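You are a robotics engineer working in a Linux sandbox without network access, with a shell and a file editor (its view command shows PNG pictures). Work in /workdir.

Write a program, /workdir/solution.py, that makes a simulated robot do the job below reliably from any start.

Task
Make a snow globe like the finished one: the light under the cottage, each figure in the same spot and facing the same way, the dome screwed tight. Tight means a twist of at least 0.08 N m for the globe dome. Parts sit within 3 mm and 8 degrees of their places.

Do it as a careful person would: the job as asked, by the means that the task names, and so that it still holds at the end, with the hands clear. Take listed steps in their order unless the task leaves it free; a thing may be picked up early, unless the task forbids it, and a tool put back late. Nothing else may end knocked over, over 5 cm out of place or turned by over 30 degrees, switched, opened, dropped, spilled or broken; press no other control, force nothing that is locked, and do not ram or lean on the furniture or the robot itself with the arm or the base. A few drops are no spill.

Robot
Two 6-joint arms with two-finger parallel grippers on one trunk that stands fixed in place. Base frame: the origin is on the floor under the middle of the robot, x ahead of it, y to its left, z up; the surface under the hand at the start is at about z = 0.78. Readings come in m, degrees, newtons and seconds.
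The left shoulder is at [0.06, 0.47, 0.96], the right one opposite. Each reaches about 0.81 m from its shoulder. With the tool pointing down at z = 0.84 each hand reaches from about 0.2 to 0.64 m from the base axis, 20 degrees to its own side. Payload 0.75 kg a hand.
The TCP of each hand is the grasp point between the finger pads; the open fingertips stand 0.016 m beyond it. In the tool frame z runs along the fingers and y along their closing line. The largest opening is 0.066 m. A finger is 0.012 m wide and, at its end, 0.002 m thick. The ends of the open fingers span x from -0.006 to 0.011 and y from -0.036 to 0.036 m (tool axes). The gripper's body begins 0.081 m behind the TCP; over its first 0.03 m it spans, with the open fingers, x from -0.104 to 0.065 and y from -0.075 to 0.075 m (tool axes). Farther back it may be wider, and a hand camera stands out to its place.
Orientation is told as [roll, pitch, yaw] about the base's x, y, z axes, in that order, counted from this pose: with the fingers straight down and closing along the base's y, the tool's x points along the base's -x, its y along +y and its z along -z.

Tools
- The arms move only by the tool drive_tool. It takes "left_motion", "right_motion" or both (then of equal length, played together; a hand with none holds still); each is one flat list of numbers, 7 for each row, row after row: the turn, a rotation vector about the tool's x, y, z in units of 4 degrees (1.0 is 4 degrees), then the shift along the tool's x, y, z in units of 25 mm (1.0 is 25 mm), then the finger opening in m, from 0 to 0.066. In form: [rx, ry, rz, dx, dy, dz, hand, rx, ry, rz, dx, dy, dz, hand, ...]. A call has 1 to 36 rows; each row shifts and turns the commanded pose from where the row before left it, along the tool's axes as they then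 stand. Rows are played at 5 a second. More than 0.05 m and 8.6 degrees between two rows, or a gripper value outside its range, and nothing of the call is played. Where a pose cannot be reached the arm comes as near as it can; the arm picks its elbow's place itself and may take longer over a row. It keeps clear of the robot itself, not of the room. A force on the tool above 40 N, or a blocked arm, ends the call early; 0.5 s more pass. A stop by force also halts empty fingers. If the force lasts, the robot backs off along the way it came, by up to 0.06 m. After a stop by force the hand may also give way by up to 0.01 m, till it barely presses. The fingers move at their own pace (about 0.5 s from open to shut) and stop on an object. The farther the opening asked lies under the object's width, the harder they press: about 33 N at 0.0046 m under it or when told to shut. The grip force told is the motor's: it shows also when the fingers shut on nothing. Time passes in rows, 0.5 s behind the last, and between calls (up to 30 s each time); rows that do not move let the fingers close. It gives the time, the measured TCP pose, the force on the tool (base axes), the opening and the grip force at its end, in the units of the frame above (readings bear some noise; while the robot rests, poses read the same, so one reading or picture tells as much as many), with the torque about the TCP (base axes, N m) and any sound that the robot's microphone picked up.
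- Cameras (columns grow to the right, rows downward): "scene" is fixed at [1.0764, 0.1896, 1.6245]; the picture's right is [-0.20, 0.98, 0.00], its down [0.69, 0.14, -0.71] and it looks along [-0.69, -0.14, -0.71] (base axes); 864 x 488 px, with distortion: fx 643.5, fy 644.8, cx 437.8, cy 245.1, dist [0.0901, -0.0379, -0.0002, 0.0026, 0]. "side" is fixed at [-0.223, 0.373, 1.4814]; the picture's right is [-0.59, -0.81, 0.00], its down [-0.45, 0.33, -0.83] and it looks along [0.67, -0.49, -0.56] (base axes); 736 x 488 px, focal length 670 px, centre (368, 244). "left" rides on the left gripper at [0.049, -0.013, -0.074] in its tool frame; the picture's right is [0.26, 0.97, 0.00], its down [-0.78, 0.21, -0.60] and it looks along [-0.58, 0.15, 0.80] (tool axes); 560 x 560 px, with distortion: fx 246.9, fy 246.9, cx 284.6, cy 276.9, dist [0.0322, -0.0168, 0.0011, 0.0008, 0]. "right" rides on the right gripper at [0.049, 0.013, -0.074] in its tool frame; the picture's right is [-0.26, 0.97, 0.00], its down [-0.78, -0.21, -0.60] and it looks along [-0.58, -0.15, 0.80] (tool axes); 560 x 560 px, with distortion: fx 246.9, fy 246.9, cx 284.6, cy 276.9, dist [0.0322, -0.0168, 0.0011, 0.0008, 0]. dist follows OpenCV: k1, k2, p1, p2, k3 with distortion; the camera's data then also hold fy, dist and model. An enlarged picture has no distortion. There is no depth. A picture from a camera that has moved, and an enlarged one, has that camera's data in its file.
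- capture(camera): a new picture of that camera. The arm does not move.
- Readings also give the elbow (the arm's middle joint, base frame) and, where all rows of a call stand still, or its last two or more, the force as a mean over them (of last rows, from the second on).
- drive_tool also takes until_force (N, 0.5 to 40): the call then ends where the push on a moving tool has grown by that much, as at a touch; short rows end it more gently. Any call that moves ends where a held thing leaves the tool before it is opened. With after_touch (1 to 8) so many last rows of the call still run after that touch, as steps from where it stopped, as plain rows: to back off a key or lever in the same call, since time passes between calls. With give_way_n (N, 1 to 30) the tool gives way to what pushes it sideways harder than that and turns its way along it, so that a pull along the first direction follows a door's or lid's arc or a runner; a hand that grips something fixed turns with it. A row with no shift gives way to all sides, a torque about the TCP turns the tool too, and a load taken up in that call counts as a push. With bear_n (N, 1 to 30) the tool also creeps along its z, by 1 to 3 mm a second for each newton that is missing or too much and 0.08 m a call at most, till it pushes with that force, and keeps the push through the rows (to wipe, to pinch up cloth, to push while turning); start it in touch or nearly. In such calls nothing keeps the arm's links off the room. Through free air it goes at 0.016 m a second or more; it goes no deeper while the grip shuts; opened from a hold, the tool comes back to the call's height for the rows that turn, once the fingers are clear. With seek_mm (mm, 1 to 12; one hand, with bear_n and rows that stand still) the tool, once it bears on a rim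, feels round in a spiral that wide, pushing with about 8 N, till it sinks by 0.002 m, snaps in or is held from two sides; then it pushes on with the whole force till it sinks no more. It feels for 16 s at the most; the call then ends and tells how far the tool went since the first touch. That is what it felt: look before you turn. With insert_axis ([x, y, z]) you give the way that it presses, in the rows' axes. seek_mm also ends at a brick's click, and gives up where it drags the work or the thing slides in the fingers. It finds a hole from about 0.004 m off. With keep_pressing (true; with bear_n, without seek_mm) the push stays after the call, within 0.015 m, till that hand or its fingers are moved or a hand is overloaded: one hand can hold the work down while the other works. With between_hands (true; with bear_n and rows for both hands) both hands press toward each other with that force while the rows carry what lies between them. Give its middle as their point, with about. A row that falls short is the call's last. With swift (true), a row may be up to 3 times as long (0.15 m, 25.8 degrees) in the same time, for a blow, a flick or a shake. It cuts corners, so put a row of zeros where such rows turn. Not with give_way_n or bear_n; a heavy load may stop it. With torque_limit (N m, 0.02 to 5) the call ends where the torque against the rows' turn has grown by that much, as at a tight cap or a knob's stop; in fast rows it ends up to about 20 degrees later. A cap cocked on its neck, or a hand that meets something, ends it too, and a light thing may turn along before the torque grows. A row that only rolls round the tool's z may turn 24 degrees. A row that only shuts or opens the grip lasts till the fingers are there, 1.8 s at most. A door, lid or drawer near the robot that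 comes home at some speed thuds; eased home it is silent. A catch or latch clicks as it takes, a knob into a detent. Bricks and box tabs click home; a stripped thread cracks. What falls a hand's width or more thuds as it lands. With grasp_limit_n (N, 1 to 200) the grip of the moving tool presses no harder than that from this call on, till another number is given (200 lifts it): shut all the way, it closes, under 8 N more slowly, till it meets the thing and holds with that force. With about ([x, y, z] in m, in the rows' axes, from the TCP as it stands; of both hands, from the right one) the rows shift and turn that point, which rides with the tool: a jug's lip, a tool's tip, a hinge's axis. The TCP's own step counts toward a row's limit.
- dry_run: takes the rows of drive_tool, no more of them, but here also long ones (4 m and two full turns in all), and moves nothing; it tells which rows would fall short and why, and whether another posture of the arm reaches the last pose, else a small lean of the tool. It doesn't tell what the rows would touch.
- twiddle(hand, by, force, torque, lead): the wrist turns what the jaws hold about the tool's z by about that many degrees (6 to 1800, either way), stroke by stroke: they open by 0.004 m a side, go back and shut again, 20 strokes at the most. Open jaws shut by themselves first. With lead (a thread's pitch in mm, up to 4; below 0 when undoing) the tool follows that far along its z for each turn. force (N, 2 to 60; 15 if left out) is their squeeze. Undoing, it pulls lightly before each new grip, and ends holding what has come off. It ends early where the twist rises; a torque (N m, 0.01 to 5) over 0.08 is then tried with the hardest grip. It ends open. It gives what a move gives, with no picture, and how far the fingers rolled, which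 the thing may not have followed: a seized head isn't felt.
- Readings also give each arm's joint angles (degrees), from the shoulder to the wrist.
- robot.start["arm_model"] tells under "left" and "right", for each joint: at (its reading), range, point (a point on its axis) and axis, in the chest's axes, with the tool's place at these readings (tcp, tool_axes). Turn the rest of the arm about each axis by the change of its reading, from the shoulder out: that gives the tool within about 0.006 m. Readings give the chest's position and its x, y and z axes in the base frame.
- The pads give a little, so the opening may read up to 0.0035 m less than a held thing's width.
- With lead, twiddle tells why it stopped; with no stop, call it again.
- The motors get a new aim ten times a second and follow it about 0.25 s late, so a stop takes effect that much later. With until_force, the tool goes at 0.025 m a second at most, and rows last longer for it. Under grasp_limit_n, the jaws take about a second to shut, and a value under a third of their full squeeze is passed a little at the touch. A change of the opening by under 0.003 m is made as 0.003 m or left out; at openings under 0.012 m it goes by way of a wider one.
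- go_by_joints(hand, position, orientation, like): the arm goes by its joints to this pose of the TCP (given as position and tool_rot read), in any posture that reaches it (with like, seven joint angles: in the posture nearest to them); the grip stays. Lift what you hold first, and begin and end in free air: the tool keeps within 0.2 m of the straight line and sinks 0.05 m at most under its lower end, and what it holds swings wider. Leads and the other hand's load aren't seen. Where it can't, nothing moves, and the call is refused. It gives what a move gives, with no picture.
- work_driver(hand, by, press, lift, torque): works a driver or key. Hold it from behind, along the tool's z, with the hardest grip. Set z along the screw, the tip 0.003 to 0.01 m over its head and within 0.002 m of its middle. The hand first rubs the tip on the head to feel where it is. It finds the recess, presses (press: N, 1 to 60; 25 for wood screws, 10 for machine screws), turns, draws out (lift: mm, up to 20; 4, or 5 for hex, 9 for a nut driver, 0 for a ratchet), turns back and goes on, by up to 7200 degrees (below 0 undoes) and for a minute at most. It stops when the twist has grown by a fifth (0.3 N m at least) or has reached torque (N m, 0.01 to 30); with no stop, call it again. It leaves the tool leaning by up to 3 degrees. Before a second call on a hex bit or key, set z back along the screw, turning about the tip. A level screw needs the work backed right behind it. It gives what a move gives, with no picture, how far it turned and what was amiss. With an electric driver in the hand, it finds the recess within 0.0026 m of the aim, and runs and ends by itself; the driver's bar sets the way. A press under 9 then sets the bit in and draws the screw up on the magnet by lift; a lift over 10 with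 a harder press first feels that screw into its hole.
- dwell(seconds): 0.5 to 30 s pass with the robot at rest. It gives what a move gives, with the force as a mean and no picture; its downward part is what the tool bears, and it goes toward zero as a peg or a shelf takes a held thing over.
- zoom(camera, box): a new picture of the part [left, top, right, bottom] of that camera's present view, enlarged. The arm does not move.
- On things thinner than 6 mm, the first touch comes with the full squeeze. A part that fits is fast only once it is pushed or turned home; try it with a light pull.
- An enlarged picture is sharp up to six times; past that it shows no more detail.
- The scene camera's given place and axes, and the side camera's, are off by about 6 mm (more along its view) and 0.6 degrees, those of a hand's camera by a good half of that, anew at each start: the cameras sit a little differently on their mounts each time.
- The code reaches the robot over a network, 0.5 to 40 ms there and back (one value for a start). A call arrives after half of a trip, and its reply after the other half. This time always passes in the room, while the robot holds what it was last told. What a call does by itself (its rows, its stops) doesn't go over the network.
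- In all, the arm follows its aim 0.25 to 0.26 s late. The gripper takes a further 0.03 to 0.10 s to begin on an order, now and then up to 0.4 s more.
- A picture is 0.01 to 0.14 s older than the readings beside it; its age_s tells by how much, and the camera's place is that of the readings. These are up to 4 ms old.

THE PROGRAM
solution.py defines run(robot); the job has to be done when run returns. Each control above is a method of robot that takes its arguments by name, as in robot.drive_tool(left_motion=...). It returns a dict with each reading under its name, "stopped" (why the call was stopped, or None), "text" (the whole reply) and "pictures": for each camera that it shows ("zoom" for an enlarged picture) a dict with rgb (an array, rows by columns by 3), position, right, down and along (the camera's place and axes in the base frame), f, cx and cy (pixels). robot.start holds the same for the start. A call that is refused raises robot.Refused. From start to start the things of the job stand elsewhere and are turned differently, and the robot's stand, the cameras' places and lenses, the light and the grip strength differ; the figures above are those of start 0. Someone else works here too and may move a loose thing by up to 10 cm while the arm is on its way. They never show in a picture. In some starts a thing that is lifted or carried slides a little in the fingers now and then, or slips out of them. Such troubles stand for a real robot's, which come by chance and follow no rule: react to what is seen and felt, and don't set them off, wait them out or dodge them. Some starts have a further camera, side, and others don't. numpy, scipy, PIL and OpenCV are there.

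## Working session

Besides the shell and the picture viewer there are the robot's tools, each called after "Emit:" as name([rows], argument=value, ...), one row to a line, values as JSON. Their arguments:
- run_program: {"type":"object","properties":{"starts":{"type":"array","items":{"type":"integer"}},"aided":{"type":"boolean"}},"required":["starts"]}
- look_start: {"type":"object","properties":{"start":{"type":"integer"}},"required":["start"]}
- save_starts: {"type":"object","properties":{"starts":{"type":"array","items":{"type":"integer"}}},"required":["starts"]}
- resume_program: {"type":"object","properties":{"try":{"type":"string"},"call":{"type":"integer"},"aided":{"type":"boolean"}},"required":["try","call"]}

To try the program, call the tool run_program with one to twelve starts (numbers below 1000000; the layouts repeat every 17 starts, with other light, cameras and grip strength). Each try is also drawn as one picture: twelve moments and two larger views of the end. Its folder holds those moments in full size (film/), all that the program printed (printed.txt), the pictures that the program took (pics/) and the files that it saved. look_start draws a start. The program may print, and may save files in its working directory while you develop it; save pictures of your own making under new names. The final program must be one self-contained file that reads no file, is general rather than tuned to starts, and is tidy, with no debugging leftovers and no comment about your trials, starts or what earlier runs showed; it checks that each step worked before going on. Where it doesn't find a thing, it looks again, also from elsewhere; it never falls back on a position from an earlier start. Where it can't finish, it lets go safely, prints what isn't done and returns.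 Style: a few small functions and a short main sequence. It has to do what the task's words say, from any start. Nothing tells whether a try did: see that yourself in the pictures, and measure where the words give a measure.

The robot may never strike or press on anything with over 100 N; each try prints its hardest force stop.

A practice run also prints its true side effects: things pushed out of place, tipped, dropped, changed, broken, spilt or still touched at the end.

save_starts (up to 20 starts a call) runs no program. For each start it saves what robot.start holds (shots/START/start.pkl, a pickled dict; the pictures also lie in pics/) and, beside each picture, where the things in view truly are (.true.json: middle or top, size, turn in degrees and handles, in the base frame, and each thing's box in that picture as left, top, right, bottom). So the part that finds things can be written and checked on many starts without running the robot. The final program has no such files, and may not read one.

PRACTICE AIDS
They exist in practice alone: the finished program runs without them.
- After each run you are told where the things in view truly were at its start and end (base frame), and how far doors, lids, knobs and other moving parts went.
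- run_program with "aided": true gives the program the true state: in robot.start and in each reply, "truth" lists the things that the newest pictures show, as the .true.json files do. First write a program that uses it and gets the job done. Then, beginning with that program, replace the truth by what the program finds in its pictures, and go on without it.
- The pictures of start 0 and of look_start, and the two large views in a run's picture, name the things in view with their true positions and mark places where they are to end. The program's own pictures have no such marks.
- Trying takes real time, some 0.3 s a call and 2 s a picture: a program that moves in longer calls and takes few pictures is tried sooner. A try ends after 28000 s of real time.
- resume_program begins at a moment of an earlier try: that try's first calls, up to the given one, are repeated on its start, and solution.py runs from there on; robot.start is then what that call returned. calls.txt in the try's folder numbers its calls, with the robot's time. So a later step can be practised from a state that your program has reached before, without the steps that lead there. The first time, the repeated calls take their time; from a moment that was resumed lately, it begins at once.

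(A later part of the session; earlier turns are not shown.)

```bash
cd /workdir && sed -n 520,830p dev/core.py
```

```text
        rows = []
        for aim in aims:
            line = [forward(self.shoulder, q) for q in np.linspace(self.aim, aim, 9)]
            steps = np.array([step_to(a, b) for a, b in zip(line, line[1:])])
            count = 8 * max(norm(steps[:, :3], axis=1).max() / 0.04, norm(steps[:, 3:], axis=1).max() / 0.14) / pace
            line = [forward(self.shoulder, q) for q in np.linspace(self.aim, aim, int(count) + 2)]
            for step in (inv(a) @ b for a, b in zip(line, line[1:])):
                rows.append([*np.degrees(rotvec(step)) / 4, *step[:3, 3] / 0.025, self.opening])
            self.aim = np.array(aim)
        for k in range(0, len(rows), 36):
            motion = {self.side + "_motion": np.ravel(rows[k:k + 36]).tolist()}
            self.note(self.robot.drive_tool(**motion, **options))
            if self.reply["stopped"] or "out of reach" in self.reply["text"]:
                self.aim = self.read.copy()
                raise Trouble(f"the {self.side} arm was stopped: {self.reply['stopped'] or 'out of reach'}")

    def follow(self, path, pace=1.0):
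        """Go from the first of these true joint angles through the rest, taking up each joint's friction before it turns."""
        aims, here = [], path[0] - self.offsets
        for there in np.clip(path[1:], LIMITS[0] - 4, LIMITS[1] + 4) - self.offsets:
            self.way = np.where(abs(there - here) > 0.03, there > here, self.way).astype(int)
            lag = LAG[self.way, range(6)]
            if abs(here + lag - (aims or [self.aim])[-1]).max() > 0.2:
                aims.append(here + lag)
            aims.append(there + lag)
            here = there
        self.play(aims + aims[-1:], pace)

    def glide(self, *stops, pace=0.4):
        """Go through these poses in straight lines."""
        start = pose(self.trim) @ self.tool
        path = [self.solve(start)]
        for T in stops:
            T = pose(self.trim) @ T
            step = step_to(start, T)
            shares = np.linspace(0, 1, int(norm(step[:3]) / 0.02) + 2)[1:]
            path += [self.solve(nudged(start, s * step)) for s in shares]
            start = T
        self.follow(path, pace)

    def alight(self, T, within, tries=5, hop=6 * MM):
        """Come down to a pose in free air, again and again until the tool, or its load's foot, rests near enough to it."""
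        for _ in range(tries):
            self.glide(raised(T, hop), T, pace=0.15)
            miss = ((T - self.tool) @ (self.held if self.load else pose()))[:3, 3]
            self.trim = (self.trim + 0.6 * miss).clip(-7 * MM, np.array([7, 7, 14]) * MM)
            if norm(miss * [1, 1, 0.45]) < within:
                return

    def press(self, depth):
        """Push straight down on what the tool rests on, as if to go this much deeper. Gives the joint angles aimed at."""
        here = self.solve(pose(self.trim) @ self.tool)
        lever = np.array([(self.tool - forward(self.shoulder, self.joints + e))[2, 3] for e in 0.1 * np.eye(6)]) / 0.1
        there = here + depth * GIVE * lever / (GIVE @ lever ** 2)
        self.follow([here, there], pace=0.2)
        return there

    def nudge(self, shift):
        """Shift the command a little, keeping up whatever push it has."""
        self.play([self.solve(pose(shift) @ forward(self.shoulder, self.aim))] * 2, pace=0.05)

    def grip(self, opening, **options):
        self.opening = float(np.clip(opening, 0, WIDEST))
        self.play([self.aim] * 3, **options)

    def relax(self):
        """Stop pushing in any direction."""
        self.play([self.read + LAG.mean(0)])

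    def look(self, points, margin):
        """A picture from the hand's camera, enlarged round the points."""
        camera = self.tool @ pose(self.camera_shift)
        self.lens.frame = camera @ self.mount
        view = View(enlarged(self.robot, self.side, self.lens, points, margin), self.cast)
        view.frame = camera @ inv(forward(self.base, self.read)) @ view.frame
        return view

    def find_fingers(self):
        """Learn where the camera truly sits from how it sees the fingers."""
        shots, fits = [], []
        for opening in (0.042, 0.054, WIDEST):
            self.grip(opening)
            view = self.look(self.tool[None, :3, 3], 0.055)
            view.frame = inv(self.tool) @ view.frame
            shots.append((view, fingers(self.gap, 1)))
        spread, (right, down, along) = (4, 4, 4, 0.3, 0.3, 0.3), view.frame[:3, :3].T
        for shot, distance in itertools.product(shots, np.arange(-15, 16, 2.5) * MM):
            T = match(*shot, [pose(distance * along)], grid(12 * MM, MM, right, down), MM)[1]
            fits.append(refine(*shot, T, spread, 2 * MM)[0])
        best = max(fits, key=lambda T: sum(support(*shot, T) for shot in shots))
        self.camera_shift -= np.median([refine(*shot, best, spread, MM)[0][:3, 3] for shot in shots], 0)

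    def calibrate(self, T):
        """Learn the joints' offsets from a thing, seen at pose T, that truly stands level on the table."""
        own = inv(self.tool) @ T
        miss = lambda q: (forward(self.shoulder, q) @ own)[[0, 1, 2], [2, 2, 3]] - [0, 0, TABLE]
        H = np.array([miss(self.joints + 0.1 * e) - miss(self.joints) for e in np.eye(6)]).T / 0.1
        self.doubt += 0.1 ** 2 * np.eye(6)
        gain = self.doubt @ H.T @ inv(H @ self.doubt @ H.T + np.diag([0.005, 0.005, 0.5 * MM]) ** 2)
        self.offsets -= gain @ miss(self.joints)
        self.doubt -= gain @ H @ self.doubt
        return self.tool @ own


# ---------------------------------------------------------------- planning

RISE, PLAY = 85 * MM, 12 * MM      # how high the hand hovers over its work, and how much wider than a part it opens
RELAY = 6.0                        # what setting a part down on the way costs
ROUND = ("light", "tall fir", "small fir", "lantern", "dome")
GLASS = Shape(*[("glass", lathe((r, 0), (r, z), sides=18)) for r, z in ((61, 92), (52, 108), (38, 122))], spacing=99)
BODY = np.array([[x, y, -98, 19] for x in np.linspace(-88, 52, 6) for y in np.linspace(-58, 58, 5)]
                + [[0, 0, z, 42] for z in (-140, -170, -200)] + [[49, 0, -80, 20]]) * MM


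class Room:
    """The things as a height map that tells how much free space there is beside any point."""

    def __init__(self, bodies, board):
        self.board = board
        self.big_things = [place(T, shape.corners) for shape, T in bodies if shape.radius > 50 * MM]
        prisms = [place(T, np.array(corners) * MM) for shape, T in bodies for _, corners in shape.pieces]
        height = np.full((900, 450), TABLE, np.float32)
        for corners in sorted(prisms, key=lambda c: c[:, 2].max()):
            cv2.fillConvexPoly(height, cv2.convexHull(self.cells(corners)), round(corners[:, 2].max(), 3))
        self.levels = np.unique(height)
        self.gaps = np.array([np.uint8(2 * cv2.distanceTransform(np.uint8(height < level), cv2.DIST_L2, 3).clip(0, 125))
                              for level in [*self.levels, 9]])

    @staticmethod
    def cells(points):
        return np.round((points[..., :2] + [0, 0.9]) / (2 * MM)).clip(0, [449, 899]).astype(np.int32)

    def clearance(self, centres, radii, headroom):
        """The least gap (mm) beside any ball of each set of balls."""
        cell = self.cells(centres)
        level = np.searchsorted(self.levels, centres[..., 2] - radii - headroom)
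        return (self.gaps[level, cell[..., 1], cell[..., 0]] - radii / MM).min(-1)


def arm_balls(arm, tools, gap, load=np.zeros((0, 3))):
    """Balls that cover fingers, hand, forearm and load at each of the tool's poses."""
    balls = [*BODY, *np.c_[load, np.zeros(len(load))]]
    for z in (16, 13, 9, 4, -2, -9, -17, -25, -40, -55, -70):
        a, b, c, d = (np.interp(-z, -FINGER[:, 0], column) for column in FINGER[:, 1:].T)
        r = (d - c) / 2
        balls += [np.array([x, side * (gap / MM / 2 + c + r), min(z, 16 - r), r]) * MM
                  for x in np.linspace(a + r, b - r, 3) for side in (-1, 1)]
    balls = np.array(balls)
    waist, upper = np.radians(inverse(arm.shoulder, tools)[0][:, :2].T)
    elbow = arm.shoulder + UPPER * np.c_[np.cos(waist) * np.cos(upper), np.sin(waist) * np.cos(upper), -np.sin(upper)]
    wrist = tools[:, :3, 3] - HAND * tools[:, :3, 2]
    forearm = np.linspace(elbow, wrist, 7, axis=1)
    hand = balls[:, :3] @ tools[:, :3, :3].transpose(0, 2, 1) + tools[:, None, :3, 3]
    return np.concatenate([hand, forearm], 1), np.r_[balls[:, 3], [35 * MM] * 7]


def strain(arm, room, tools, gap, heights=(0, 1, 0.5, 0.25, 0.1)):
    """How awkward each tool pose is, with the way straight up from it; infinite where it cannot be had."""
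    cost = np.zeros(len(tools))
    for height in heights:
        k = np.flatnonzero(np.isfinite(cost))
        poses = raised(tools[k], height * RISE)
        q = inverse(arm.shoulder, poses)[0] if len(k) else np.zeros((0, 6))
        slack = np.minimum(q - LIMITS[0], LIMITS[1] - q).min(1)
        cost[k[slack <= 0]] = np.inf
        k, poses, elbow, slack = (column[slack > 0] for column in (k, poses, q[:, 2], slack))
        if len(k) == 0:
            break
        free = room.clearance(*arm_balls(arm, poses, gap), 0.5 * MM)
        awkward = 8 / (slack + 2) + ((52 - elbow).clip(0) / 9) ** 2 + 12 / free.clip(1)
        cost[k] = np.maximum(cost[k], np.where(free > 1.5, awkward, np.inf))
    return cost


def effort(arm, room, parts, tools, gap):
    """What it costs to work on a part at each pair of poses: by the hand's lean, the arm's strain and the camera's view."""
    lean = np.degrees(np.arctan2(-tools[:, 2, 0], -tools[:, 2, 2]))
    cost = np.where((abs(tools[:, 2, 1]) < 0.25) & (abs(lean) < 72), ((lean - 10) / 28) ** 2 + ((lean - 10) / 36) ** 4, np.inf)
    k = np.isfinite(cost)
    sightline = np.linspace((parts[k] + tools[k])[:, :3, 3] / 2, (tools[k] @ arm.mount)[:, :3, 3], 12, axis=1)
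    cost[k] += strain(arm, room, tools[k], gap) + (3 - room.clearance(sightline, 0, 0)).clip(0) * 2
    return cost


def travel(arm, room, goal):
    """Swing the arm to the pose `goal`, no higher than it takes to pass over everything."""
    load = place(arm.held, SHAPES[arm.load].corners[::3]) if arm.load else np.zeros((0, 3))
    ends = [arm.joints, arm.solve(goal)]
    for height in np.arange(min(arm.tool[2, 3], goal[2, 3]), 1.2, 0.015):
        over = [arm.solve(raised(T, max(height - T[2, 3], 0))) for T in (arm.tool, goal)]
        over = [(q + (end - q + 180) // 360 * 360).clip(LIMITS[0] - 4, LIMITS[1] + 4) for q, end in zip(over, ends)]
        tools = np.array([forward(arm.shoulder, q) for q in np.linspace(*over, 40)])
        if room.clearance(*arm_balls(arm, tools, max(arm.gap, arm.opening), load), 10 * MM).min() > 15:
            break
    arm.follow([ends[0], *np.repeat(over, 2, axis=0), ends[1]], pace=0.6 if arm.load else 1.0)
    arm.aim += 0.4 * (arm.read + LAG[arm.way, range(6)] - arm.aim)      # the reckoning of the command drifts otherwise


GRIPS = {  # the closing line's direction, the width across it, the pads' x and z (mm), the least lean, and how poor a hold it is
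    "light": [(0, 16, 0, 13, 0, 0)],
    "cottage": [(90, 38, 0, 22, 0, 0), (0, 31, 0, 22, 0, 2), (90, 36, 0, 11, 0, 4)],
    "tall fir": [(0, 25.8, 0, 20, 0, 0), (0, 21.1, 0, 38.7, 0, 8)],
    "small fir": [(0, 21.8, 0, 20, 0, 0), (0, 17.9, 0, 31.3, 0, 8)],
    "lantern": [(0, 14, 0, 17, 0, 0)],
    "deer": [(0, 8, -1, 23, 0, 0), (0, 8, -1, 30, 0, 2), (90, 21, -1, 25, 60, 4)],
    "dome": [(0, 26.2, 0, 129, 0, 0)]}
BITES = [(5, 3, 0), (4, 6, 0.3), (1.5, 3, 3)]      # mm from the fingers' ends and from their front edges, and how risky that is
Move = collections.namedtuple("Move", "arm grasp width start goal final")


def grasp_pose(x, z, yaw, lean, beyond=5, across=3):
    """The tool's pose in a part's frame, with the finger tips reaching `beyond` mm past the point (x, 0, z)."""
    return tool_pose(np.array([x, 0, z]) * MM, yaw, lean) @ pose(np.array([-across, 0, beyond - 16]) * MM)


def grasps(name):
    """All the ways to hold a part: the tool's poses in its frame, the widths held, and how poor a hold each is."""
    flips = [0] if name in ROUND else [0, 180]
    rows = [(grasp_pose(x, z, yaw + flip, lean, beyond, across), width * MM, poorness + risk)
            for yaw, width, x, z, least, poorness in GRIPS[name]
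            for flip, lean, (beyond, across, risk) in itertools.product(flips, range(-180, 180, 10), BITES) if abs(lean) >= least]
    return [np.array(column) for column in zip(*rows)]


def spins(name):
    """The turns about its own axis that make no difference to a part."""
    return np.array([turn(Z, a) for a in (range(0, 360, 15) if name in ROUND else [0])])


def access(arm, room, name, rests):
    """For each resting pose and each grasp: the least cost, and which of the part's spins gives it."""
    holds, widths, _ = grasps(name)
    parts = (np.array(rests)[:, None] @ spins(name)).reshape(-1, 4, 4)
    costs = (effort(arm, room, parts, parts @ hold, width + PLAY).reshape(len(rests), -1) for hold, width in zip(holds, widths))
    least, which = zip(*[(np.float32(cost.min(1)), np.uint8(cost.argmin(1))) for cost in costs])
    return np.transpose(least), np.transpose(which)


def relays(room, name, spacing=40 * MM):
    """Poses in which a part may be set down among the other things, or on the board, to be taken again in another way."""
    (near, right, _), (far, left, _) = np.percentile(np.vstack(room.big_things), [0, 100], axis=0)
    spots = list(box(np.arange(near + 0.02, far - 0.01, spacing), np.arange(right + 0.1, left + 0.1, spacing), [TABLE]))
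    if room.board is not None and name != "dome":
        spots += list(place(room.board, box((-55, -27, 0, 27, 55), [0], [16]) * MM))
    ways = [(lying, yaw) for lying in [(0, 0), *KINDS[name].lying]
            for yaw in ([0] if name in ROUND and lying == (0, 0) else range(0, 360, 45))]
    rests = []
    for way in ways:
        span = norm(place(resting(name, np.zeros(2), 0, *way), SHAPES[name].corners)[:, :2], axis=1).max() / MM
        rests += [resting(name, spot[:2], spot[2], *way) for spot in spots if room.clearance(spot[None], 0, -2 * MM) > span + 15]
    return rests


def easiest(arm, room, goals):
    """Of these poses for the held part, the one that the arm brings it to most easily, or None."""
    goals = (np.reshape(goals, (-1, 1, 4, 4)) @ spins(arm.load)).reshape(-1, 4, 4)
    cost = effort(arm, room, goals, goals @ inv(arm.held), arm.gap + PLAY)
    return goals[cost.argmin()] if np.isfinite(cost).any() else None


def plan(arms, room, name, start, seat, failed):
    """The first move of the easiest way that takes a part to its seat, by way of the table if need be; None if there is none.
    Grasps like those of the moves that have failed count as harder."""
    holds, widths, poorness = grasps(name)
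    rests = [start, raised(seat, 5 * MM if name == "light" else 0)]
    for spacing, enough in (None, RELAY + 2), (40 * MM, np.inf), (17 * MM, np.inf):
        rests[2:] = relays(room, name, spacing) if spacing else []
        costs, which = (np.array(a) for a in zip(*[access(arm, room, name, rests) for arm in arms]))
        for move in failed:
            costs[arms.index(move.arm)] += 1.5 * ((holds * move.grasp)[:, :3, :3].sum((1, 2)) > 2.9)
        to_go = np.where(np.arange(len(rests)) == 1, 0, np.inf)
        for _ in range(4):
            onward = costs + poorness + to_go[:, None]
            to_go[2:] = (costs + onward.min(1, keepdims=True)).min((0, 2))[2:] + RELAY
        total = costs[:, 0] + onward.min(1)
        if total.min() < enough:
            break
    if not np.isfinite(total.min()):
        return None
    a, g = np.unravel_index(total.argmin(), total.shape)
    n = onward[a, :, g].argmin()
    taken_at, left_at = spins(name)[which[a, [0, n], g]]
    return Move(arms[a], holds[g], widths[g], start @ taken_at, (seat if n == 1 else rests[n]) @ left_at, n == 1)


# ---------------------------------------------------------------- what is where

PARKED = {"left": np.array([10.0, -105, 105, 0, 75, 0]), "right": np.array([-15.0, -105, 105, 0, 75, 0])}


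def fixed_camera(pictures):
    """The camera to watch the scene with: the side camera only if there is one that shows much more of the table's middle."""
    shown = lambda camera: View(pictures[camera]).shows([0.41, -0.1, TABLE] + grid(0.32, 0.01, X / 2, Y)).mean()
    return "side" if "side" in pictures and shown("side") > shown("scene") + 0.1 else "scene"


class Bench:
    """The two arms, and the shapes and poses of the things on the table."""

    def __init__(self, robot):
        self.robot = robot
        self.arms = [Arm(robot, side) for side in PARKED]
        self.camera = fixed_camera(robot.start["pictures"])
        self.scene = View(robot.start["pictures"][self.camera])
        neutral = np.ones((100, 3))                     # these votes decide where the cameras share little of their view
        self.cast = np.median(np.vstack([neutral, *map(self.compare_colours, self.arms)]), 0)
        self.shapes, self.things, self.done = dict(SHAPES), {}, []
        self.failed = collections.defaultdict(list)     # for each part, the moves that went wrong
        self.doubted = collections.defaultdict(list)    # for each thing, the poses in which it was thought to be, in vain
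        self.homes = {}                                 # where each thing was first found
        self.missed = set()                             # the things that no camera could find at some time
```

```bash
cd /workdir && sed -n 830,1110p dev/core.py
```

```text
        self.missed = set()                             # the things that no camera could find at some time

    def compare_colours(self, arm):
        """The scene camera's colour cast at each point of the table that the hand's camera shows too."""
        points = AREA.reshape(-1, 3)[::11]
        casts = self.scene.colours(points) / arm.lens.colours(points) * arm.cast
        return casts[self.scene.shows(points) & arm.lens.shows(points)]

    def look(self, points, margin):
        """A picture from the scene camera, enlarged round the points."""
        return View(enlarged(self.robot, self.camera, self.scene, points, margin), self.cast)

    def seat(self, name):
        return self.things["plinth"] @ pose(np.array(SEATS[name]) * MM)

    def covered(self):
        """Whether the dome lies on the plinth."""
        return {"dome", "plinth"} <= set(self.things) and norm((self.things["dome"] - self.seat("dome"))[:3, 3]) < 20 * MM

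    def lose(self, name, why):
        self.doubted[name].append(self.things.pop(name))
        raise Trouble(f"the {name} {why}")

    def figures(self):
        """The parts that have been seated on the plinth, the dome aside."""
        return [name for name in self.done if name in SEATS and name != "dome"]

    def count(self, done):
        """Take note of the steps that are done. The seated figures belong to the plinth's shape from then on."""
        self.done = done
        pieces = [(colour, np.add(corners, SEATS[name])) for name in self.figures() for colour, corners in SHAPES[name].pieces]
        self.shapes["plinth"] = Shape(*SHAPES["plinth"].pieces, *pieces, spacing=1.5)
        self.things = {name: T for name, T in self.things.items() if name not in self.figures()}

    def room(self, without=None):
        things = {name: T for name, T in self.things.items() if name != without}
        domed = {"dome": 0, "sample": 25 * MM}
        return Room([(self.shapes[name], T) for name, T in things.items()]
                    + [(GLASS, T @ pose(domed[name] * Z)) for name, T in things.items() if name in domed], things.get("board"))

    def screens(self, name, T, eye):
        """The other things that may hide some of a thing at pose T from the eye."""
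        ray, near = place(T, self.shapes[name].middle) - eye, []
        for other, U in self.things.items():
            to_other = place(U, self.shapes[other].middle) - eye
            aside = to_other - ray * np.clip(to_other @ ray / (ray @ ray), 0, 1)
            if other != name and norm(aside) < self.shapes[name].radius + self.shapes[other].radius:
                near.append((self.shapes[other], U))
        return near

    def park(self):
        for arm in self.arms:
            if abs(arm.joints - PARKED[arm.side]).max() > 8:
                travel(arm, self.room(), forward(arm.shoulder, PARKED[arm.side]))


# ---------------------------------------------------------------- searching the table

AREA = np.dstack(np.broadcast_arrays(*np.ogrid[0.17:0.69:0.002, -0.66:0.42:0.002], TABLE))
BOARD_HOLES = np.array([(0, 35), (0, -35), (55, -35), (-55, 35)]) * MM


def patch(name):
    """The points of a thing that bear its telling colour."""
    shape, colour = SHAPES[name], KINDS[name].colour
    return shape.points[(shape.colours == colour) & (shape.points[:, 2] > 0.1 * (colour == "gold"))]


def blobs(view, name):
    """The points at which the thing's telling colour stands out, the strongest first."""
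    spots, sigma = AREA + Z * patch(name)[:, 2].mean(), 0.7 * patch(name).std(0).mean() / (2 * MM)
    tint = view.sample(view.tint(KINDS[name].colour), spots)
    near, wide = (cv2.GaussianBlur(tint, (0, 0), s) for s in (sigma, 3 * sigma))
    heat = near[..., 0] * norm(near - wide, axis=2).clip(max=1)
    peaks = (heat == cv2.dilate(heat, np.ones((9, 9)))) & (heat > 0.02)
    return spots[peaks][np.argsort(-heat[peaks])]


def ray_at(eye, point, z):
    return eye + (point - eye) * (z - eye[2]) / (point[..., 2:] - eye[2])


def in_board(bench, points):
    """Whether any of the points lies well inside the board."""
    board = bench.things.get("board")
    return board is not None and (abs(place(inv(board), points)) < [0.082, 0.06, 0.014]).all(1).any()


def settle(bench, name, T, eye):
    """Slide a thing along the line of sight onto what bears it."""
    corners = place(T, SHAPES[name].corners)
    foot = np.r_[corners[corners[:, 2] < corners[:, 2].min() + 2 * MM, :2].mean(0), corners[:, 2].min()]
    pegged = name not in RIMS and T[2, 2] > 0.85
    overhang = 12 * MM * in_board(bench, corners + ray_at(eye, foot, TABLE) - foot)
    for base, rise, bears in (("plinth", 31.5 if name == "dome" else 36, lambda p: norm(p) < 48 * MM or "dome" in bench.done),
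                              ("board", 6, lambda p: pegged and norm(BOARD_HOLES - p, axis=1).min() < 4.5 * MM),
                              ("board", 16, lambda p: (abs(p) - overhang < [0.083, 0.061]).all())):
        there = ray_at(eye, foot, TABLE + rise * MM)
        if name in SEATS and base in bench.things and bears(place(inv(bench.things[base]), there)[:2]):
            return pose(there - foot) @ T
    return pose(ray_at(eye, foot, TABLE) - foot) @ T


def in_line(name, poses, eye, spot):
    """The poses, moved over the table until the thing's telling colour is in line with the spot."""
    marks = np.array(poses)[:, :3] @ np.r_[patch(name).mean(0), 1]
    return [pose(ray_at(eye, spot, mark[2]) - mark) @ T for T, mark in zip(poses, marks)]


def unexplained(bench, eye, spots):
    """Those of the spots whose colour does not come from a thing that is known already."""
    for name, T in bench.things.items():
        hides = lambda shape, U: shape.hides(place(inv(U), eye), place(inv(U), ray_at(eye, spots, spots[:, 2:] - 15 * MM)))
        hidden = hides(SHAPES[name], T) & (name != "board")
        if name == "sample":
            hidden |= hides(GLASS, raised(T, 25 * MM))
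        if name == "plinth":
            hidden &= norm(ray_at(eye, spots, TABLE + 36 * MM) - T[:3, 3], axis=1) > 0.06
            for part in bench.figures():
                hidden |= hides(SHAPES[part], bench.seat(part))
        spots = spots[~hidden]
    return spots


def taken(bench, name, T):
    """Whether another thing is known to stand just where this one would."""
    return any(norm((T - U)[:2, 3]) < 0.4 * min(SHAPES[name].radius, SHAPES[other].radius) and abs(T - U)[2, 3] < 20 * MM
               for other, U in bench.things.items() if other != "board")


def apart(name, T, U):
    return norm((T - U)[:3] @ np.r_[SHAPES[name].middle, 1])


def examine(bench, name, view, poses, reach):
    """The share of a thing that is seen at its best fit near these poses, and that fit."""
    shape, grain = bench.shapes[name], KINDS[name].grain
    colours, T = match(view, shape, poses, grid(reach, 0.7 * grain), grain)
    T = settle(bench, name, T, view.eye)
    others, tilt = bench.screens(name, T, view.eye), 5 if askew(name, T) else 0.5
    T, share = refine(view, shape, T, (15, 15, 15, tilt, tilt, 6), 1.4 * grain, others)
    in_view = view.shows(shape.outline(T, view.eye, others)[0]).sum() / len(shape.outline(T, view.eye)[0])
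    share = share * min(1.6 * in_view, 1) * min(colours / 0.35, 1) + 0.04 * (T[2, 2] > 0.9)
    T = settle(bench, name, T, view.eye)
    doubts = sum(apart(name, T, U) < 10 * MM for U in bench.doubted[name])
    return 0 if taken(bench, name, T) else share * 0.82 ** doubts, T


def stances(bench, name):
    """The poses in which a thing may stand, those in which it may lie and, once it has been missed, those in between."""
    poses = lambda ways, yaws: [resting(name, np.zeros(2), TABLE, way, yaw) for way in ways for yaw in yaws]
    lying, all_round = KINDS[name].lying, range(0, 360, 10)
    leaning = [np.multiply(way, share) for way in lying for share in (0.13, 0.26, 0.5, 0.7, 0.85) if name in bench.missed]
    return poses([(0, 0)], KINDS[name].yaws), poses(lying, all_round), poses(leaning, all_round)


def suspects(bench, name, view):
    """The few places in a wide view where a thing may be, the likeliest first."""
    shape, reach = bench.shapes[name], 1.2 * patch(name).std(0).max() + 8 * MM
    step, fits, places = max(1.4 * KINDS[name].grain, reach / 10), [], []
    view.tints.clear()
    spots = unexplained(bench, view.eye, blobs(view, name))[:6 if name in ("plinth", "board") else 30]
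    for poses in filter(None, stances(bench, name)):
        rough = [match(view, shape, in_line(name, poses[::2], view.eye, spot), grid(reach, step), step) for spot in spots]
        fits += [examine(bench, name, view, [spun(name, T, a) for a in (0, -5, 5, -10, 10)], 1.5 * step)
                 for _, T in sorted(rough, key=first)[-6:]]
        if any(share > 0.55 for share, _ in fits):
            break
    for share, T in sorted(fits, key=first, reverse=True):
        if share > 0.2 and all(apart(name, T, U) > shape.radius / 4 for U in places):
            places.append(T)
    return places[:4]


def find(bench, name, view, look):
    """Search a wide view for a thing, and take the place that enlarged pictures bear out best."""
    shape, best, found = bench.shapes[name], 0, None
    reach = max(4 * KINDS[name].grain, shape.radius / 4)
    for T in suspects(bench, name, view):
        close, spot = look(place(T, shape.corners), reach + 14 * MM), place(T, patch(name).mean(0))
        groups = [in_line(name, poses[k:k + 6], view.eye, spot) for poses in stances(bench, name) for k in range(0, len(poses), 6)]
        share, T = max((examine(bench, name, close, group, reach) for group in [[T], *groups]), key=first)
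        if share > max(best, KINDS[name].least + 0.08 * (T[2, 2] < 0.9)):
            best, found = share, faced(name, close, T)
        if best > KINDS[name].least + 0.25:
            break
    return found


def viewpoints(bench):
    """Wide views of the table, each with its way to enlarge: the scene camera's, then the hands' from several places."""
    zoom = lambda points, margin: enlarged(bench.robot, bench.camera, bench.scene, points, margin)
    tiles = [tile[::5, ::5].reshape(-1, 3) for strip in np.array_split(AREA, 2) for tile in np.array_split(strip, 3, 1)]
    pictures = [zoom(np.vstack(tiles), 1.0)] + [zoom(tile, 30 * MM) for tile in tiles]
    yield View(pasted(pictures, bench.scene.size, 2.2), bench.cast), bench.look
    for arm, ys in zip(bench.arms, [(0.2, 0.05), (-0.15, -0.35)]):
        for y in ys if not arm.load else ():
            spot = np.array([0.36, y, 1.03])
            travel(arm, bench.room(), tool_pose(spot, heading(spot - arm.shoulder), 30))
            yield arm.look(spot[None], 1.0), arm.look
        bench.park()


def survey(bench):
    """Bring the places of all things up to date. Once the dome is on, it stands for the whole globe."""
    bench.park()
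    view = View(bench.robot.capture(camera=bench.camera)["pictures"][bench.camera], bench.cast)
    loose = ["dome"] if "dome" in bench.done else [name for name in KINDS if name not in bench.done]
    wanted = [name for name in loose if name not in (arm.load for arm in bench.arms) and not still_there(bench, name, view)]
    before = {name: bench.things.pop(name) for name in wanted if name in bench.things}
    for view, look in viewpoints(bench) if wanted else ():
        for name in wanted:
            T = None if name in bench.things else find(bench, name, view, look)
            if T is not None:
                moved = name not in before or apart(name, T, before[name]) > 4 * MM
                bench.things[name] = T if moved else before[name]
                bench.homes.setdefault(name, T)
        if all(name in bench.things for name in wanted):
            break
    for name in set(wanted) - set(bench.things):
        bench.doubted[name].clear()
        bench.missed.add(name)
    if "dome" in bench.done and "dome" in bench.things:
        bench.things.setdefault("plinth", pose(TABLE * Z))[:2, 3] = bench.things["dome"][:2, 3]


def still_there(bench, name, view):
    """Whether a thing is seen where it was last; a plinth is judged by the dome if that covers it."""
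    if name not in bench.things:
        return False
    if name == "plinth" and bench.covered():
        name = "dome"
    shape, T = bench.shapes[name], bench.things[name]
    there, nearby = (match(view, shape, [T], shifts, 1.4 * KINDS[name].grain, bench.screens(name, T, view.eye))[0]
                     for shifts in (grid(4 * MM, MM), grid(shape.radius / 4, 2 * MM)))
    return there > max(0.36, 0.92 * nearby)


def astray(bench, look, screens=()):
    """The seated figures that an enlarged picture does not show in their places, though it should."""
    shape, T = bench.shapes["plinth"], bench.things["plinth"]
    view, yaws = look(place(T, shape.corners), 15 * MM), range(0, 360, 5) if "dome" in bench.done else range(-8, 9, 4)
    T = pose([*T[:2, 3], TABLE]) @ turn(Z, heading(T[:, 0]))
    screens, missed = [*screens, *bench.screens("plinth", T, view.eye)], set()
    T = match(view, shape, [T @ turn(Z, yaw) for yaw in yaws], grid(12 * MM, 1.5 * MM), 2 * MM, screens)[1]
    T = refine(view, shape, T, (15, 15, 15, 0.5, 0.5, 6), 2.5 * MM, screens)[0]
    seats = {name: T @ pose(np.array(SEATS[name]) * MM) for name in bench.figures()}
    for name, seat in seats.items():
        part, others = SHAPES[name], [*screens, (SHAPES["plinth"], T), *((SHAPES[n], U) for n, U in seats.items() if n != name)]
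        in_view = view.shows(part.outline(seat, view.eye, others)[0]).sum() / len(part.outline(seat, view.eye)[0])
        share = refine(view, part, seat, (0.5, 0.5, 0.5, 0.7, 0.7, 2), MM, others)[1]
        if in_view > 0.3 and not seen(share, "dome" in bench.done):
            missed.add(name)
    return missed


# ---------------------------------------------------------------- close looks

LEVEL = (5, 5, 2, 0.8, 0.8, 4)      # how far the pose of a thing that rests on a level surface may be off (mm, degrees)


def sight(bench, arm, name, reach, spread=LEVEL, nudges=np.zeros((1, 6))):
    """Fit a resting thing in the hand's camera, and bring the arm's reckoning into line with it."""
    shape, grain, T = bench.shapes[name], KINDS[name].grain, bench.things[name]
    view = arm.look(place(T, shape.corners), reach + 4 * MM)
    others, fits = arm.screens() + bench.screens(name, T, view.eye), []
    for nudge in nudges:
        poses = [spun(name, nudged(T, nudge), a) for a in ((0, -4, 4, -8, 8) if reach > 10 * MM else [0])]
        found = match(view, shape, poses, grid(reach, min(grain, reach / 4)), grain, others)[1]
        fits.append(refine(view, shape, found, spread, 1.4 * grain, others))
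    found, share = max(fits, key=lambda fit: support(view, shape, fit[0], others))
    through_glass = name == "plinth" and (arm.load == "dome" or bench.covered())
    if not seen(share, through_glass):
        if reach < 20 * MM:
            return sight(bench, arm, name, 20 * MM, spread)
        bench.lose(name, "is not where it was")
    if arm.load:
        check_hold(arm, (shape, found))
    camera, found = inv(arm.tool) @ view.frame, faced(name, view, found)
    if name in ("plinth", "board") and share > 0.45 and arm.load != "dome":     # the dome may tip the plinth
        found = arm.calibrate(found)
```

```bash
cd /workdir && sed -n 1110,1545p dev/core.py
```

```text
        found = arm.calibrate(found)
    slip = (T - found)[:3, 3] * [1, 1, 0]
    if norm(slip) < 15 * MM or not arm.ready:
        arm.shoulder += slip
        found = pose(slip) @ found
    bench.things[name] = found
    view.frame = arm.tool @ camera
    if T[:3, 0] @ found[:3, 0] < 0:
        raise Trouble(f"the {name} faces the other way")
    return view


def likeliest(view, shape, expected, starts, spread, others, pivot=None):
    """The best of the fits from these poses, with a liking for those that lie near the expected one."""
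    fits = [refine(view, shape, T, spread, 1.5 * MM, others, pivot) for T in starts]
    moved = lambda T: norm(place(T, shape.corners) - place(expected, shape.corners), axis=1).max()
    return max(fits, key=lambda fit: support(view, shape, fit[0], others) * max(1 - 30 * moved(fit[0]), 0.85))


def check_hold(arm, *nearby):
    """Fit the held part anew, in the tool's frame, as it may have slid or turned between the pads."""
    shape, T, pad, spread = SHAPES[arm.load], arm.held, pose(np.array([3, 0, 11]) * MM), (2, 2, 2, 3, 3, 3)
    view = arm.look(place(arm.tool @ T, shape.corners), 14 * MM)
    others = [(fingers(arm.gap), pose())] + [(other, inv(arm.tool) @ U) for other, U in nearby]
    view.frame = inv(arm.tool) @ view.frame
    if arm.load == "deer" and arm.gap < 12 * MM:        # its flat sides lie against the pads
        T, spread = nudged(T, np.r_[0, 0, 0, np.cross(T[:3, 1], Y) / T[1, 1]]), (2, 2, 2, 0.05, 3, 0.05)
    swung = lambda swings: np.array([pad @ turn(swing, 1) @ inv(pad) @ T for swing in swings])
    slid = [match(view, shape, poses, grid(10 * MM, MM, X, Z), MM, others)[1]
            for poses in np.split(swung(box([0], range(-16, 17, 4), [0])), 3)]
    ray = unit(place(T, shape.middle) - view.eye)
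    starts = [pose(d * MM * ray) @ U for U in (T, *slid) for d in (0, -3, 3)]
    if arm.load == "dome":                              # a slight swing takes its ring a long way
        starts += list(swung(grid(3.6, 1.2)))
    found, share = likeliest(view, shape, T, starts, spread, others, pad[:3, 3])
    if share < 0.15:
        raise Trouble(f"the {arm.load} is not seen between the fingers")
    arm.held = found


def check_seat(bench, arm, name):
    """See whether a part sits in its place; if so, count it in."""
    expected = lambda: raised(bench.seat(name), THREAD * (name == "dome"))
    bench.things[name] = expected()
    view, seat = sight(bench, arm, "plinth", 6 * MM), expected()
    others = arm.screens() + [(bench.shapes["plinth"], bench.things["plinth"])]
    starts = [raised(seat, height * MM) for height in (0, 2, 4, 8)]
    T, share = likeliest(view, SHAPES[name], seat, starts, (0.5, 0.5, 0.5, 0.7, 0.7, 2), others)
    bench.things[name] = faced(name, view, T)
    off = inv(seat) @ bench.things[name]
    straight = angle(off[:3, 2], Z) < 5 and (name in ROUND or angle(off[:3, 0], X) < 6)
    if share < 0.22:
        del bench.things[name]
    elif straight and max(norm(off[:2, 3]), off[2, 3]) < 2.4 * MM:
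        bench.count(bench.done + [name])
    return name in bench.done


def dome_is_on(bench, move):
    """Whether the dome lies on its thread already, where it cannot be lifted without the plinth."""
    if norm((move.start - bench.seat("dome"))[:2, 3]) > 15 * MM:
        return False
    move.arm.opening = WIDEST
    travel(move.arm, bench.room(), raised(move.start @ move.grasp, 30 * MM))
    sight(bench, move.arm, "plinth", 25 * MM)
    return check_seat(bench, move.arm, "dome")


def prepare(bench, arm):
    """Calibrate an arm's camera and joints afresh over a big, flat thing: the nearer one, unless that has misled it before."""
    names = ["board", "plinth"] if arm.side == "left" or "dome" in bench.done else ["plinth", "board"]
    name = min((name for name in names if name in bench.things), key=lambda name: len(bench.doubted[name]) // 2)
    arm.forget()
    centre = place(bench.things[name], SHAPES[name].middle)
    tools = np.array([tool_pose(centre, heading(centre - arm.shoulder), lean) @ pose([0.01, 0, -distance])
                      for distance in (0.15, 0.18, 0.22) for lean in range(12, 50, 4)])
    cost = strain(arm, bench.room(), tools, WIDEST, [0]) + 0.1 * np.arange(len(tools))
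    travel(arm, bench.room(), tools[cost.argmin()])
    arm.find_fingers()
    slants = box([0], [0], (-0.008, 0.008))[:, None] @ np.eye(3, 6) + grid(0.06, 0.06) @ np.eye(3, 6, 3)
    sight(bench, arm, name, 50 * MM, (15, 15, 15, 5, 5, 5), slants.reshape(-1, 6))
    sight(bench, arm, name, 8 * MM, (5, 5, 5, 2, 2, 4))
    arm.ready = True


def inspect(bench):
    """See that the seated figures are still in their places. One that two cameras miss there counts as loose again."""
    arm, missed = bench.arms[1], astray(bench, bench.look) if bench.figures() else set()
    if missed:
        prepare(bench, arm)
        missed &= astray(bench, arm.look, arm.screens())
    if missed:
        bench.count([step for step in bench.done if step not in missed])
        raise Trouble("out of place again: " + ", ".join(sorted(missed)))


# ---------------------------------------------------------------- moving parts

SQUEEZE = 30


def hover(bench, arm, T):
    travel(arm, bench.room(), raised(T, RISE + 20 * MM * (arm.load == "dome")))


def find_window(bench, move):
    """Look at the cottage from one side after another until a long wall shows which way it faces."""
    for yaw in (0, 55, -55, 90, -90):
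        tool = spun("cottage", bench.things["cottage"], yaw) @ move.grasp
        if np.isfinite(strain(move.arm, bench.room(), tool[None], WIDEST, [1])[0]):
            hover(bench, move.arm, tool)
            view = sight(bench, move.arm, "cottage", 22 * MM)
            if facing(view, bench.things["cottage"]) is not None:
                return


def pick(bench, name, move):
    """Take a part with the planned grasp and lift it."""
    arm = move.arm
    target = lambda height: raised(bench.things[name], height) @ move.grasp
    bench.things[name], spread = move.start, (5, 5, 5, 4, 4, 4) if askew(name, move.start) else LEVEL
    arm.opening = min(move.width + 30 * MM, WIDEST)
    if name == "cottage":
        find_window(bench, move)
    hover(bench, arm, target(0))
    sight(bench, arm, name, 22 * MM, spread)
    arm.opening = move.width + PLAY
    arm.glide(target(RISE))
    arm.alight(target(15 * MM), 2 * MM, tries=2)
    sight(bench, arm, name, 4 * MM, spread)
    arm.alight(target(0), MM, tries=4, hop=5 * MM)
    arm.grip(0, grasp_limit_n=SQUEEZE)
    T = bench.things.pop(name)
    if not -5 * MM < arm.gap - move.width < 3 * MM:
        raise Trouble(f"the fingers did not close on the {name}")
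    arm.load, arm.held = name, inv(arm.tool) @ T
    arm.glide(raised(arm.tool, 14 * MM), pace=0.08)
    arm.glide(raised(arm.tool, RISE - 14 * MM), pace=0.3)


def let_go(arm, by=PLAY + MM):
    """Open the fingers a little and lift them clear. Gives the rest of the way straight up."""
    arm.relax()
    arm.load = None
    arm.grip(arm.gap + by)
    way = [raised(arm.tool, height) for height in (20 * MM, RISE)]
    arm.glide(way[0], pace=0.2)
    return way


def set_down(bench, arm, goal):
    """Stand or lay the held part on the table. If it tilts as it lands, it is lifted and brought down more lightly."""
    target, lowest = lambda height: raised(goal, height) @ inv(arm.held), -5 * MM
    hover(bench, arm, target(0))
    for _ in range(4):
        arm.alight(target(14 * MM), 2 * MM, tries=2)
        check_hold(arm)
        arm.alight(target(6 * MM), 2 * MM, tries=1)
        arm.glide(target(lowest), pace=0.05)
        check_hold(arm)
        landed = arm.tool @ arm.held
        if angle(landed[:3, 2], Z) < 3 or arm.load in RIMS or goal[2, 2] < 0.9:
            break
        lowest = (lowest + 2 * (landed - goal)[2, 3]) / 3
    bench.things[arm.load] = goal
    arm.glide(*let_go(arm))


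def peck(bench, arm, target):
    """Bring the held part down on its place, again and again until it goes in."""
    rim, floor = RIMS.get(arm.load, 9.5) * MM, THREAD * (arm.load == "dome")
    trial, home = (rim - 3 * MM, floor - 2.5 * MM) if floor else (rim - 7 * MM, -5 * MM)    # the heights that it is pushed toward
    off = lambda held=None: (arm.tool @ (arm.held if held is None else held) - bench.seat(arm.load))[:3, 3]
    drift, room, upright = np.zeros(3), bench.room(), arm.held[:3, 2]
    for count in range(14):
        unpushed = arm.held
        if room.clearance(*arm_balls(arm, target(0)[None], arm.gap), 0)[0] < -6 or angle(unpushed[:3, 2], upright) > 20:
            raise Trouble(f"the {arm.load} has turned too far between the fingers")
        aside = turn(Z, 137 * count)[:3, 0] * max(count - 3, 0) ** 0.5 * 0.5 * MM
        arm.alight(pose(aside - drift) @ target(rim + 3 * MM), 0.8 * MM, tries=8, hop=4 * MM)
        arm.glide(raised(arm.tool, trial - off()[2]), pace=0.08)
        sight(bench, arm, "plinth", 4 * MM)
        drift[:2] += 0.25 * (off() - aside)[:2].clip(-2 * MM, 2 * MM)
        if norm(off()[:2]) < 1.5 * MM or off()[2] < rim - 2 * MM:
            arm.glide(raised(arm.tool, home - off()[2]), pace=0.08)
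            sight(bench, arm, "plinth", 4 * MM)
            deep_enough = floor + (rim - floor) * min(0.5 + 0.1 * count, 0.75)
            if max(off()[2], off(unpushed)[2]) < deep_enough and norm(off()[:2]) < 3 * MM + floor:
                return
        arm.alight(raised(arm.tool, rim + 6 * MM - off()[2]), 2 * MM, tries=1)
        sight(bench, arm, "plinth", 4 * MM)
    raise Trouble(f"the {arm.load} does not go into its place")


def straighten(bench, arm):
    """Bring the dome's knob over the plinth's middle: let go while cocked, the dome may snap upright and upset the figures."""
    for _ in range(4):
        seat = bench.seat("dome")
        aside = seat[:3, :2] @ place(inv(seat) @ arm.tool @ arm.held, 130 * MM * Z)[:2]
        if norm(aside) < 2.5 * MM:
            return
        arm.nudge(-unit(aside) * min(norm(aside), 4 * MM) - 0.5 * MM * Z)
        sight(bench, arm, "plinth", 4 * MM)


def insert(bench, arm, goal):
    """Put the held part into its place on the plinth."""
    name, spin = arm.load, inv(bench.seat(arm.load)) @ goal
    target = lambda height: raised(bench.seat(name), height) @ spin @ inv(arm.held)
    hover(bench, arm, target(0))
    sight(bench, arm, "plinth", 25 * MM)
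    for height in (90, 45, RIMS.get(name, 9.5) + 6)[name != "dome":]:
        arm.alight(target(height * MM), 1.5 * MM, tries=2)
        sight(bench, arm, "plinth", 4 * MM)
    peck(bench, arm, target)
    if name == "dome":
        straighten(bench, arm)
    way = let_go(arm, 5 * MM) if name == "light" else let_go(arm)       # opened wider, the tips would jam in the cottage's recess
    arm.grip(arm.opening + 20 * MM * (name in RIMS))
    if not check_seat(bench, arm, name):
        raise Trouble(f"the {name} does not sit in its place")
    arm.glide(*way)


def recover(bench, arm):
    """After trouble, get the hand clear, with what it holds if that is still there."""
    if arm.load is None or arm.gap < 3 * MM or "left the tool" in (arm.reply["stopped"] or ""):
        arm.load = None
        arm.grip(arm.opening or arm.gap + PLAY)
    arm.glide(raised(arm.tool, np.clip(TABLE + 0.26 - arm.tool[2, 3], 0, RISE)), pace=0.3)


def shoves(bench, name, other):
    """Ways to push a big thing a little off a part that lies against it: the cost, the arm, the tool's first pose and its shift."""
    outline = lambda name: place(bench.things[name], SHAPES[name].corners)
    sides = np.insert(ConvexHull(outline(other)[:, :2]).equations, 2, 0, axis=1)
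    gap, room = depth(sides, outline(name)).min(), bench.room()
    for offset in grid(70 * MM, 4 * MM) if -5 * MM < gap < PLAY else ():
        spot = np.r_[outline(name).mean(0)[:2], TABLE + 6 * MM] + offset
        way = -sides[(sides @ np.r_[spot, 1]).argmax(), :3]
        strayed = norm((bench.things[other] - bench.homes[other])[:3, 3] + 15 * MM * way)
        if 9 * MM < depth(sides, spot) < 13 * MM and strayed < 35 * MM:
            tools = np.array([tool_pose(spot, yaw, lean) @ pose(np.array([-4.5, 0, -16]) * MM)
                              for yaw in range(0, 360, 15) for lean in (0, 15, 30)])
            for arm in bench.arms:
                cost = strain(arm, room, tools, 0) + (norm(offset) + 3 * gap) / (10 * MM)
                if np.isfinite(cost).any():
                    yield cost.min(), arm, other, tools[cost.argmin()], 21 * MM * way


def make_room(bench, name):
    """A part cannot be grasped: look for it again, and the next time push the board or the plinth off it with the shut fingers."""
    suspected = [other for other in ("board", "plinth") if other in bench.things and (bench.doubted[name] or name in bench.missed)]
    options = [option for other in suspected for option in shoves(bench, name, other)]
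    if not options:
        bench.lose(name, "cannot be brought to its place by either hand")
    _, arm, other, tool, shift = min(options, key=first)
    if not arm.ready:
        prepare(bench, arm)
    try:
        arm.opening = MM
        hover(bench, arm, tool)
        sight(bench, arm, name, 22 * MM)
        arm.alight(raised(tool, 30 * MM), 2 * MM, tries=2)
        arm.alight(tool, 2 * MM, tries=2)
        arm.glide(pose(shift) @ tool, pose(shift / 2) @ tool, pace=0.05)
    finally:
        recover(bench, arm)
    bench.park()
    bench.doubted[name].clear()
    del bench.things[other], bench.things[name]


# ---------------------------------------------------------------- screwing the dome

TWIST_STEP, PRESS = 12, 16 * MM      # degrees between two readings of the twist; how far below the dome the hand aims


def stroke(bench):
    """The arm, the grasp on the dome's knob and the range of yaws that give the longest turn."""
    room, foot, options = bench.room("dome"), bench.things["dome"][:3, 3], []
    for arm, lean in itertools.product(bench.arms, (0, 4, 8, 12, 18, 24, 32)):
        grasp = grasp_pose(0, 127, 0, lean, across=0)
        yaws = heading(foot - arm.shoulder) + np.arange(150, -151, -TWIST_STEP)
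        tools = np.array([pose(foot) @ turn(Z, yaw) @ grasp for yaw in yaws])
        yaws = yaws[np.isfinite(strain(arm, room, tools, 42 * MM, (0, 0.2)))]
        yaws = max(np.split(yaws, np.flatnonzero(np.diff(yaws) < -1.5 * TWIST_STEP) + 1), key=len)
        if len(yaws) > 3:
            options.append((min(len(yaws), 12) - lean / 2 + len(yaws) / 100, arm, grasp, yaws))
    if not options:
        raise Trouble("neither hand can turn the dome")
    return max(options, key=first)[1:]


def twist(arm, poses, twists):
    """Turn the dome through the poses, pressing on it so that the plinth stays put.
    Ends early, with True, where the twist has risen well beyond the thread's friction."""
    arm.grip(0, grasp_limit_n=SQUEEZE)
    if abs(arm.gap - 25 * MM) > 4 * MM:
        raise Trouble("the fingers did not close on the dome's knob")
    path = inverse(arm.shoulder, poses)[0]
    path += arm.press(PRESS) - path[0]
    for step in zip(path, path[1:]):
        arm.follow(step)
        twists.append(-arm.tool[:3, 2] @ arm.reply[arm.side + "_torque"] / -arm.tool[2, 2])
        rise = np.array(twists[-4:]) - max(np.median([0.07] * 9 + twists), 0.07)
        if rise[-1] > 0.24 or (len(rise) == 4 and rise.min() > 0.1):
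            return True
    return False


def screw(bench):
    """Turn the dome in strokes until two in a row find it tight, and see that it has gone all the way down."""
    arm, grasp, yaws = stroke(bench)
    if not arm.ready:
        prepare(bench, arm)
    target = lambda yaw, above=0: pose(bench.things["dome"][:3, 3] + above * Z) @ turn(Z, yaw) @ grasp
    twists, tight = [], 0
    try:
        arm.opening = 50 * MM
        travel(arm, bench.room(), target(yaws[0], 30 * MM))
        sight(bench, arm, "dome", 25 * MM)
        while tight < 2 and len(twists) * TWIST_STEP < 900:
            arm.alight(target(yaws[0]), 1.2 * MM, tries=3)
            sight(bench, arm, "dome", 5 * MM)
            arm.alight(target(yaws[0]), 1.2 * MM, tries=2)
            poses = np.array([target(yaw, PITCH * (yaw - yaws[0]) / 360) for yaw in yaws])
            tight = tight + 1 if twist(arm, poses, twists) else 0
            arm.relax()
            arm.grip(50 * MM)
            here = heading((arm.tool @ inv(grasp) @ turn(Z, -yaws.mean()))[:, 0]) + yaws.mean()
            arm.glide(*[target(yaw, 2 * MM) for yaw in yaws[::-1] if yaw > here - TWIST_STEP], pace=1)
            sight(bench, arm, "dome", 12 * MM)
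    finally:
        recover(bench, arm)
    if tight < 2 or (bench.things["dome"] - bench.seat("dome"))[2, 3] > 4 * MM:
        raise Trouble("the dome is not screwed down tight")
    bench.done.append("screwing")


# ---------------------------------------------------------------- the job

STEPS = ["light", "cottage", "deer", "small fir", "lantern", "tall fir", "dome", "screwing"]


def bring(bench, name):
    """Pick a part up and take it to its place, or one step nearer to it. An arm that is not ready is only calibrated."""
    move = plan(bench.arms, bench.room(name), name, bench.things[name], bench.seat(name), bench.failed[name])
    if move is None:
        return make_room(bench, name)
    spin = inv(bench.seat(name)) @ move.goal
    try:
        if not move.arm.ready:
            prepare(bench, move.arm)
        elif name != "dome" or not dome_is_on(bench, move):
            pick(bench, name, move)
            if move.final:
                insert(bench, move.arm, bench.seat(name) @ spin)
            else:
                set_down(bench, move.arm, move.goal)
    except Trouble:
        bench.failed[name].append(move)
        move.arm.ready = False
        recover(bench, move.arm)
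        raise


def unload(bench, arm, retry):
    """Get rid of a part that is still held after trouble: into its place if that is to be tried again, else onto the table."""
    room = bench.room()
    seat = easiest(arm, room, [bench.seat(arm.load)]) if retry and "plinth" in bench.things else None
    spot = easiest(arm, room, relays(room, arm.load)) if seat is None else None
    try:
        if seat is not None:
            insert(bench, arm, seat)
        elif spot is not None:
            set_down(bench, arm, spot)
    except Trouble:
        recover(bench, arm)
        raise


def advance(bench, step, attempt):
    """Look how things stand, and do what comes next for this step."""
    survey(bench)
    holder = next((arm for arm in bench.arms if arm.load), None)
    name = "dome" if step == "screwing" else step
    if holder:
        unload(bench, holder, attempt % 3 > 0)
    elif name not in bench.things or "plinth" not in bench.things:
        raise Trouble(f"the {name} or the plinth is nowhere to be seen")
    elif step == "screwing":
        screw(bench)
    else:
        inspect(bench)
        bring(bench, name)


def finish(bench):
    """Put down what is still held, take the hands away, and look whether the figures stand as they should."""
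    for arm in bench.arms:
        if arm.load:
            unload(bench, arm, False)
    survey(bench)
    bench.park()
    if "plinth" in bench.things and bench.figures():
        missed = astray(bench, bench.look)
        bench.count([step for step in bench.done if step not in missed])


def run(robot):
    bench, attempts = Bench(robot), collections.Counter()
    to_do = lambda: [step for step in STEPS if step not in bench.done]
    while to_do() and attempts[to_do()[0]] < 24:
        step = to_do()[0]
        try:
            advance(bench, step, attempts[step])
        except Trouble as trouble:
            print("Trying again:", trouble)
        attempts[step] += 1
    try:
        finish(bench)
    except Trouble as trouble:
        print(trouble)
    print("Not done: " + ", ".join(to_do()) if to_do() else "The snow globe is finished.")
```

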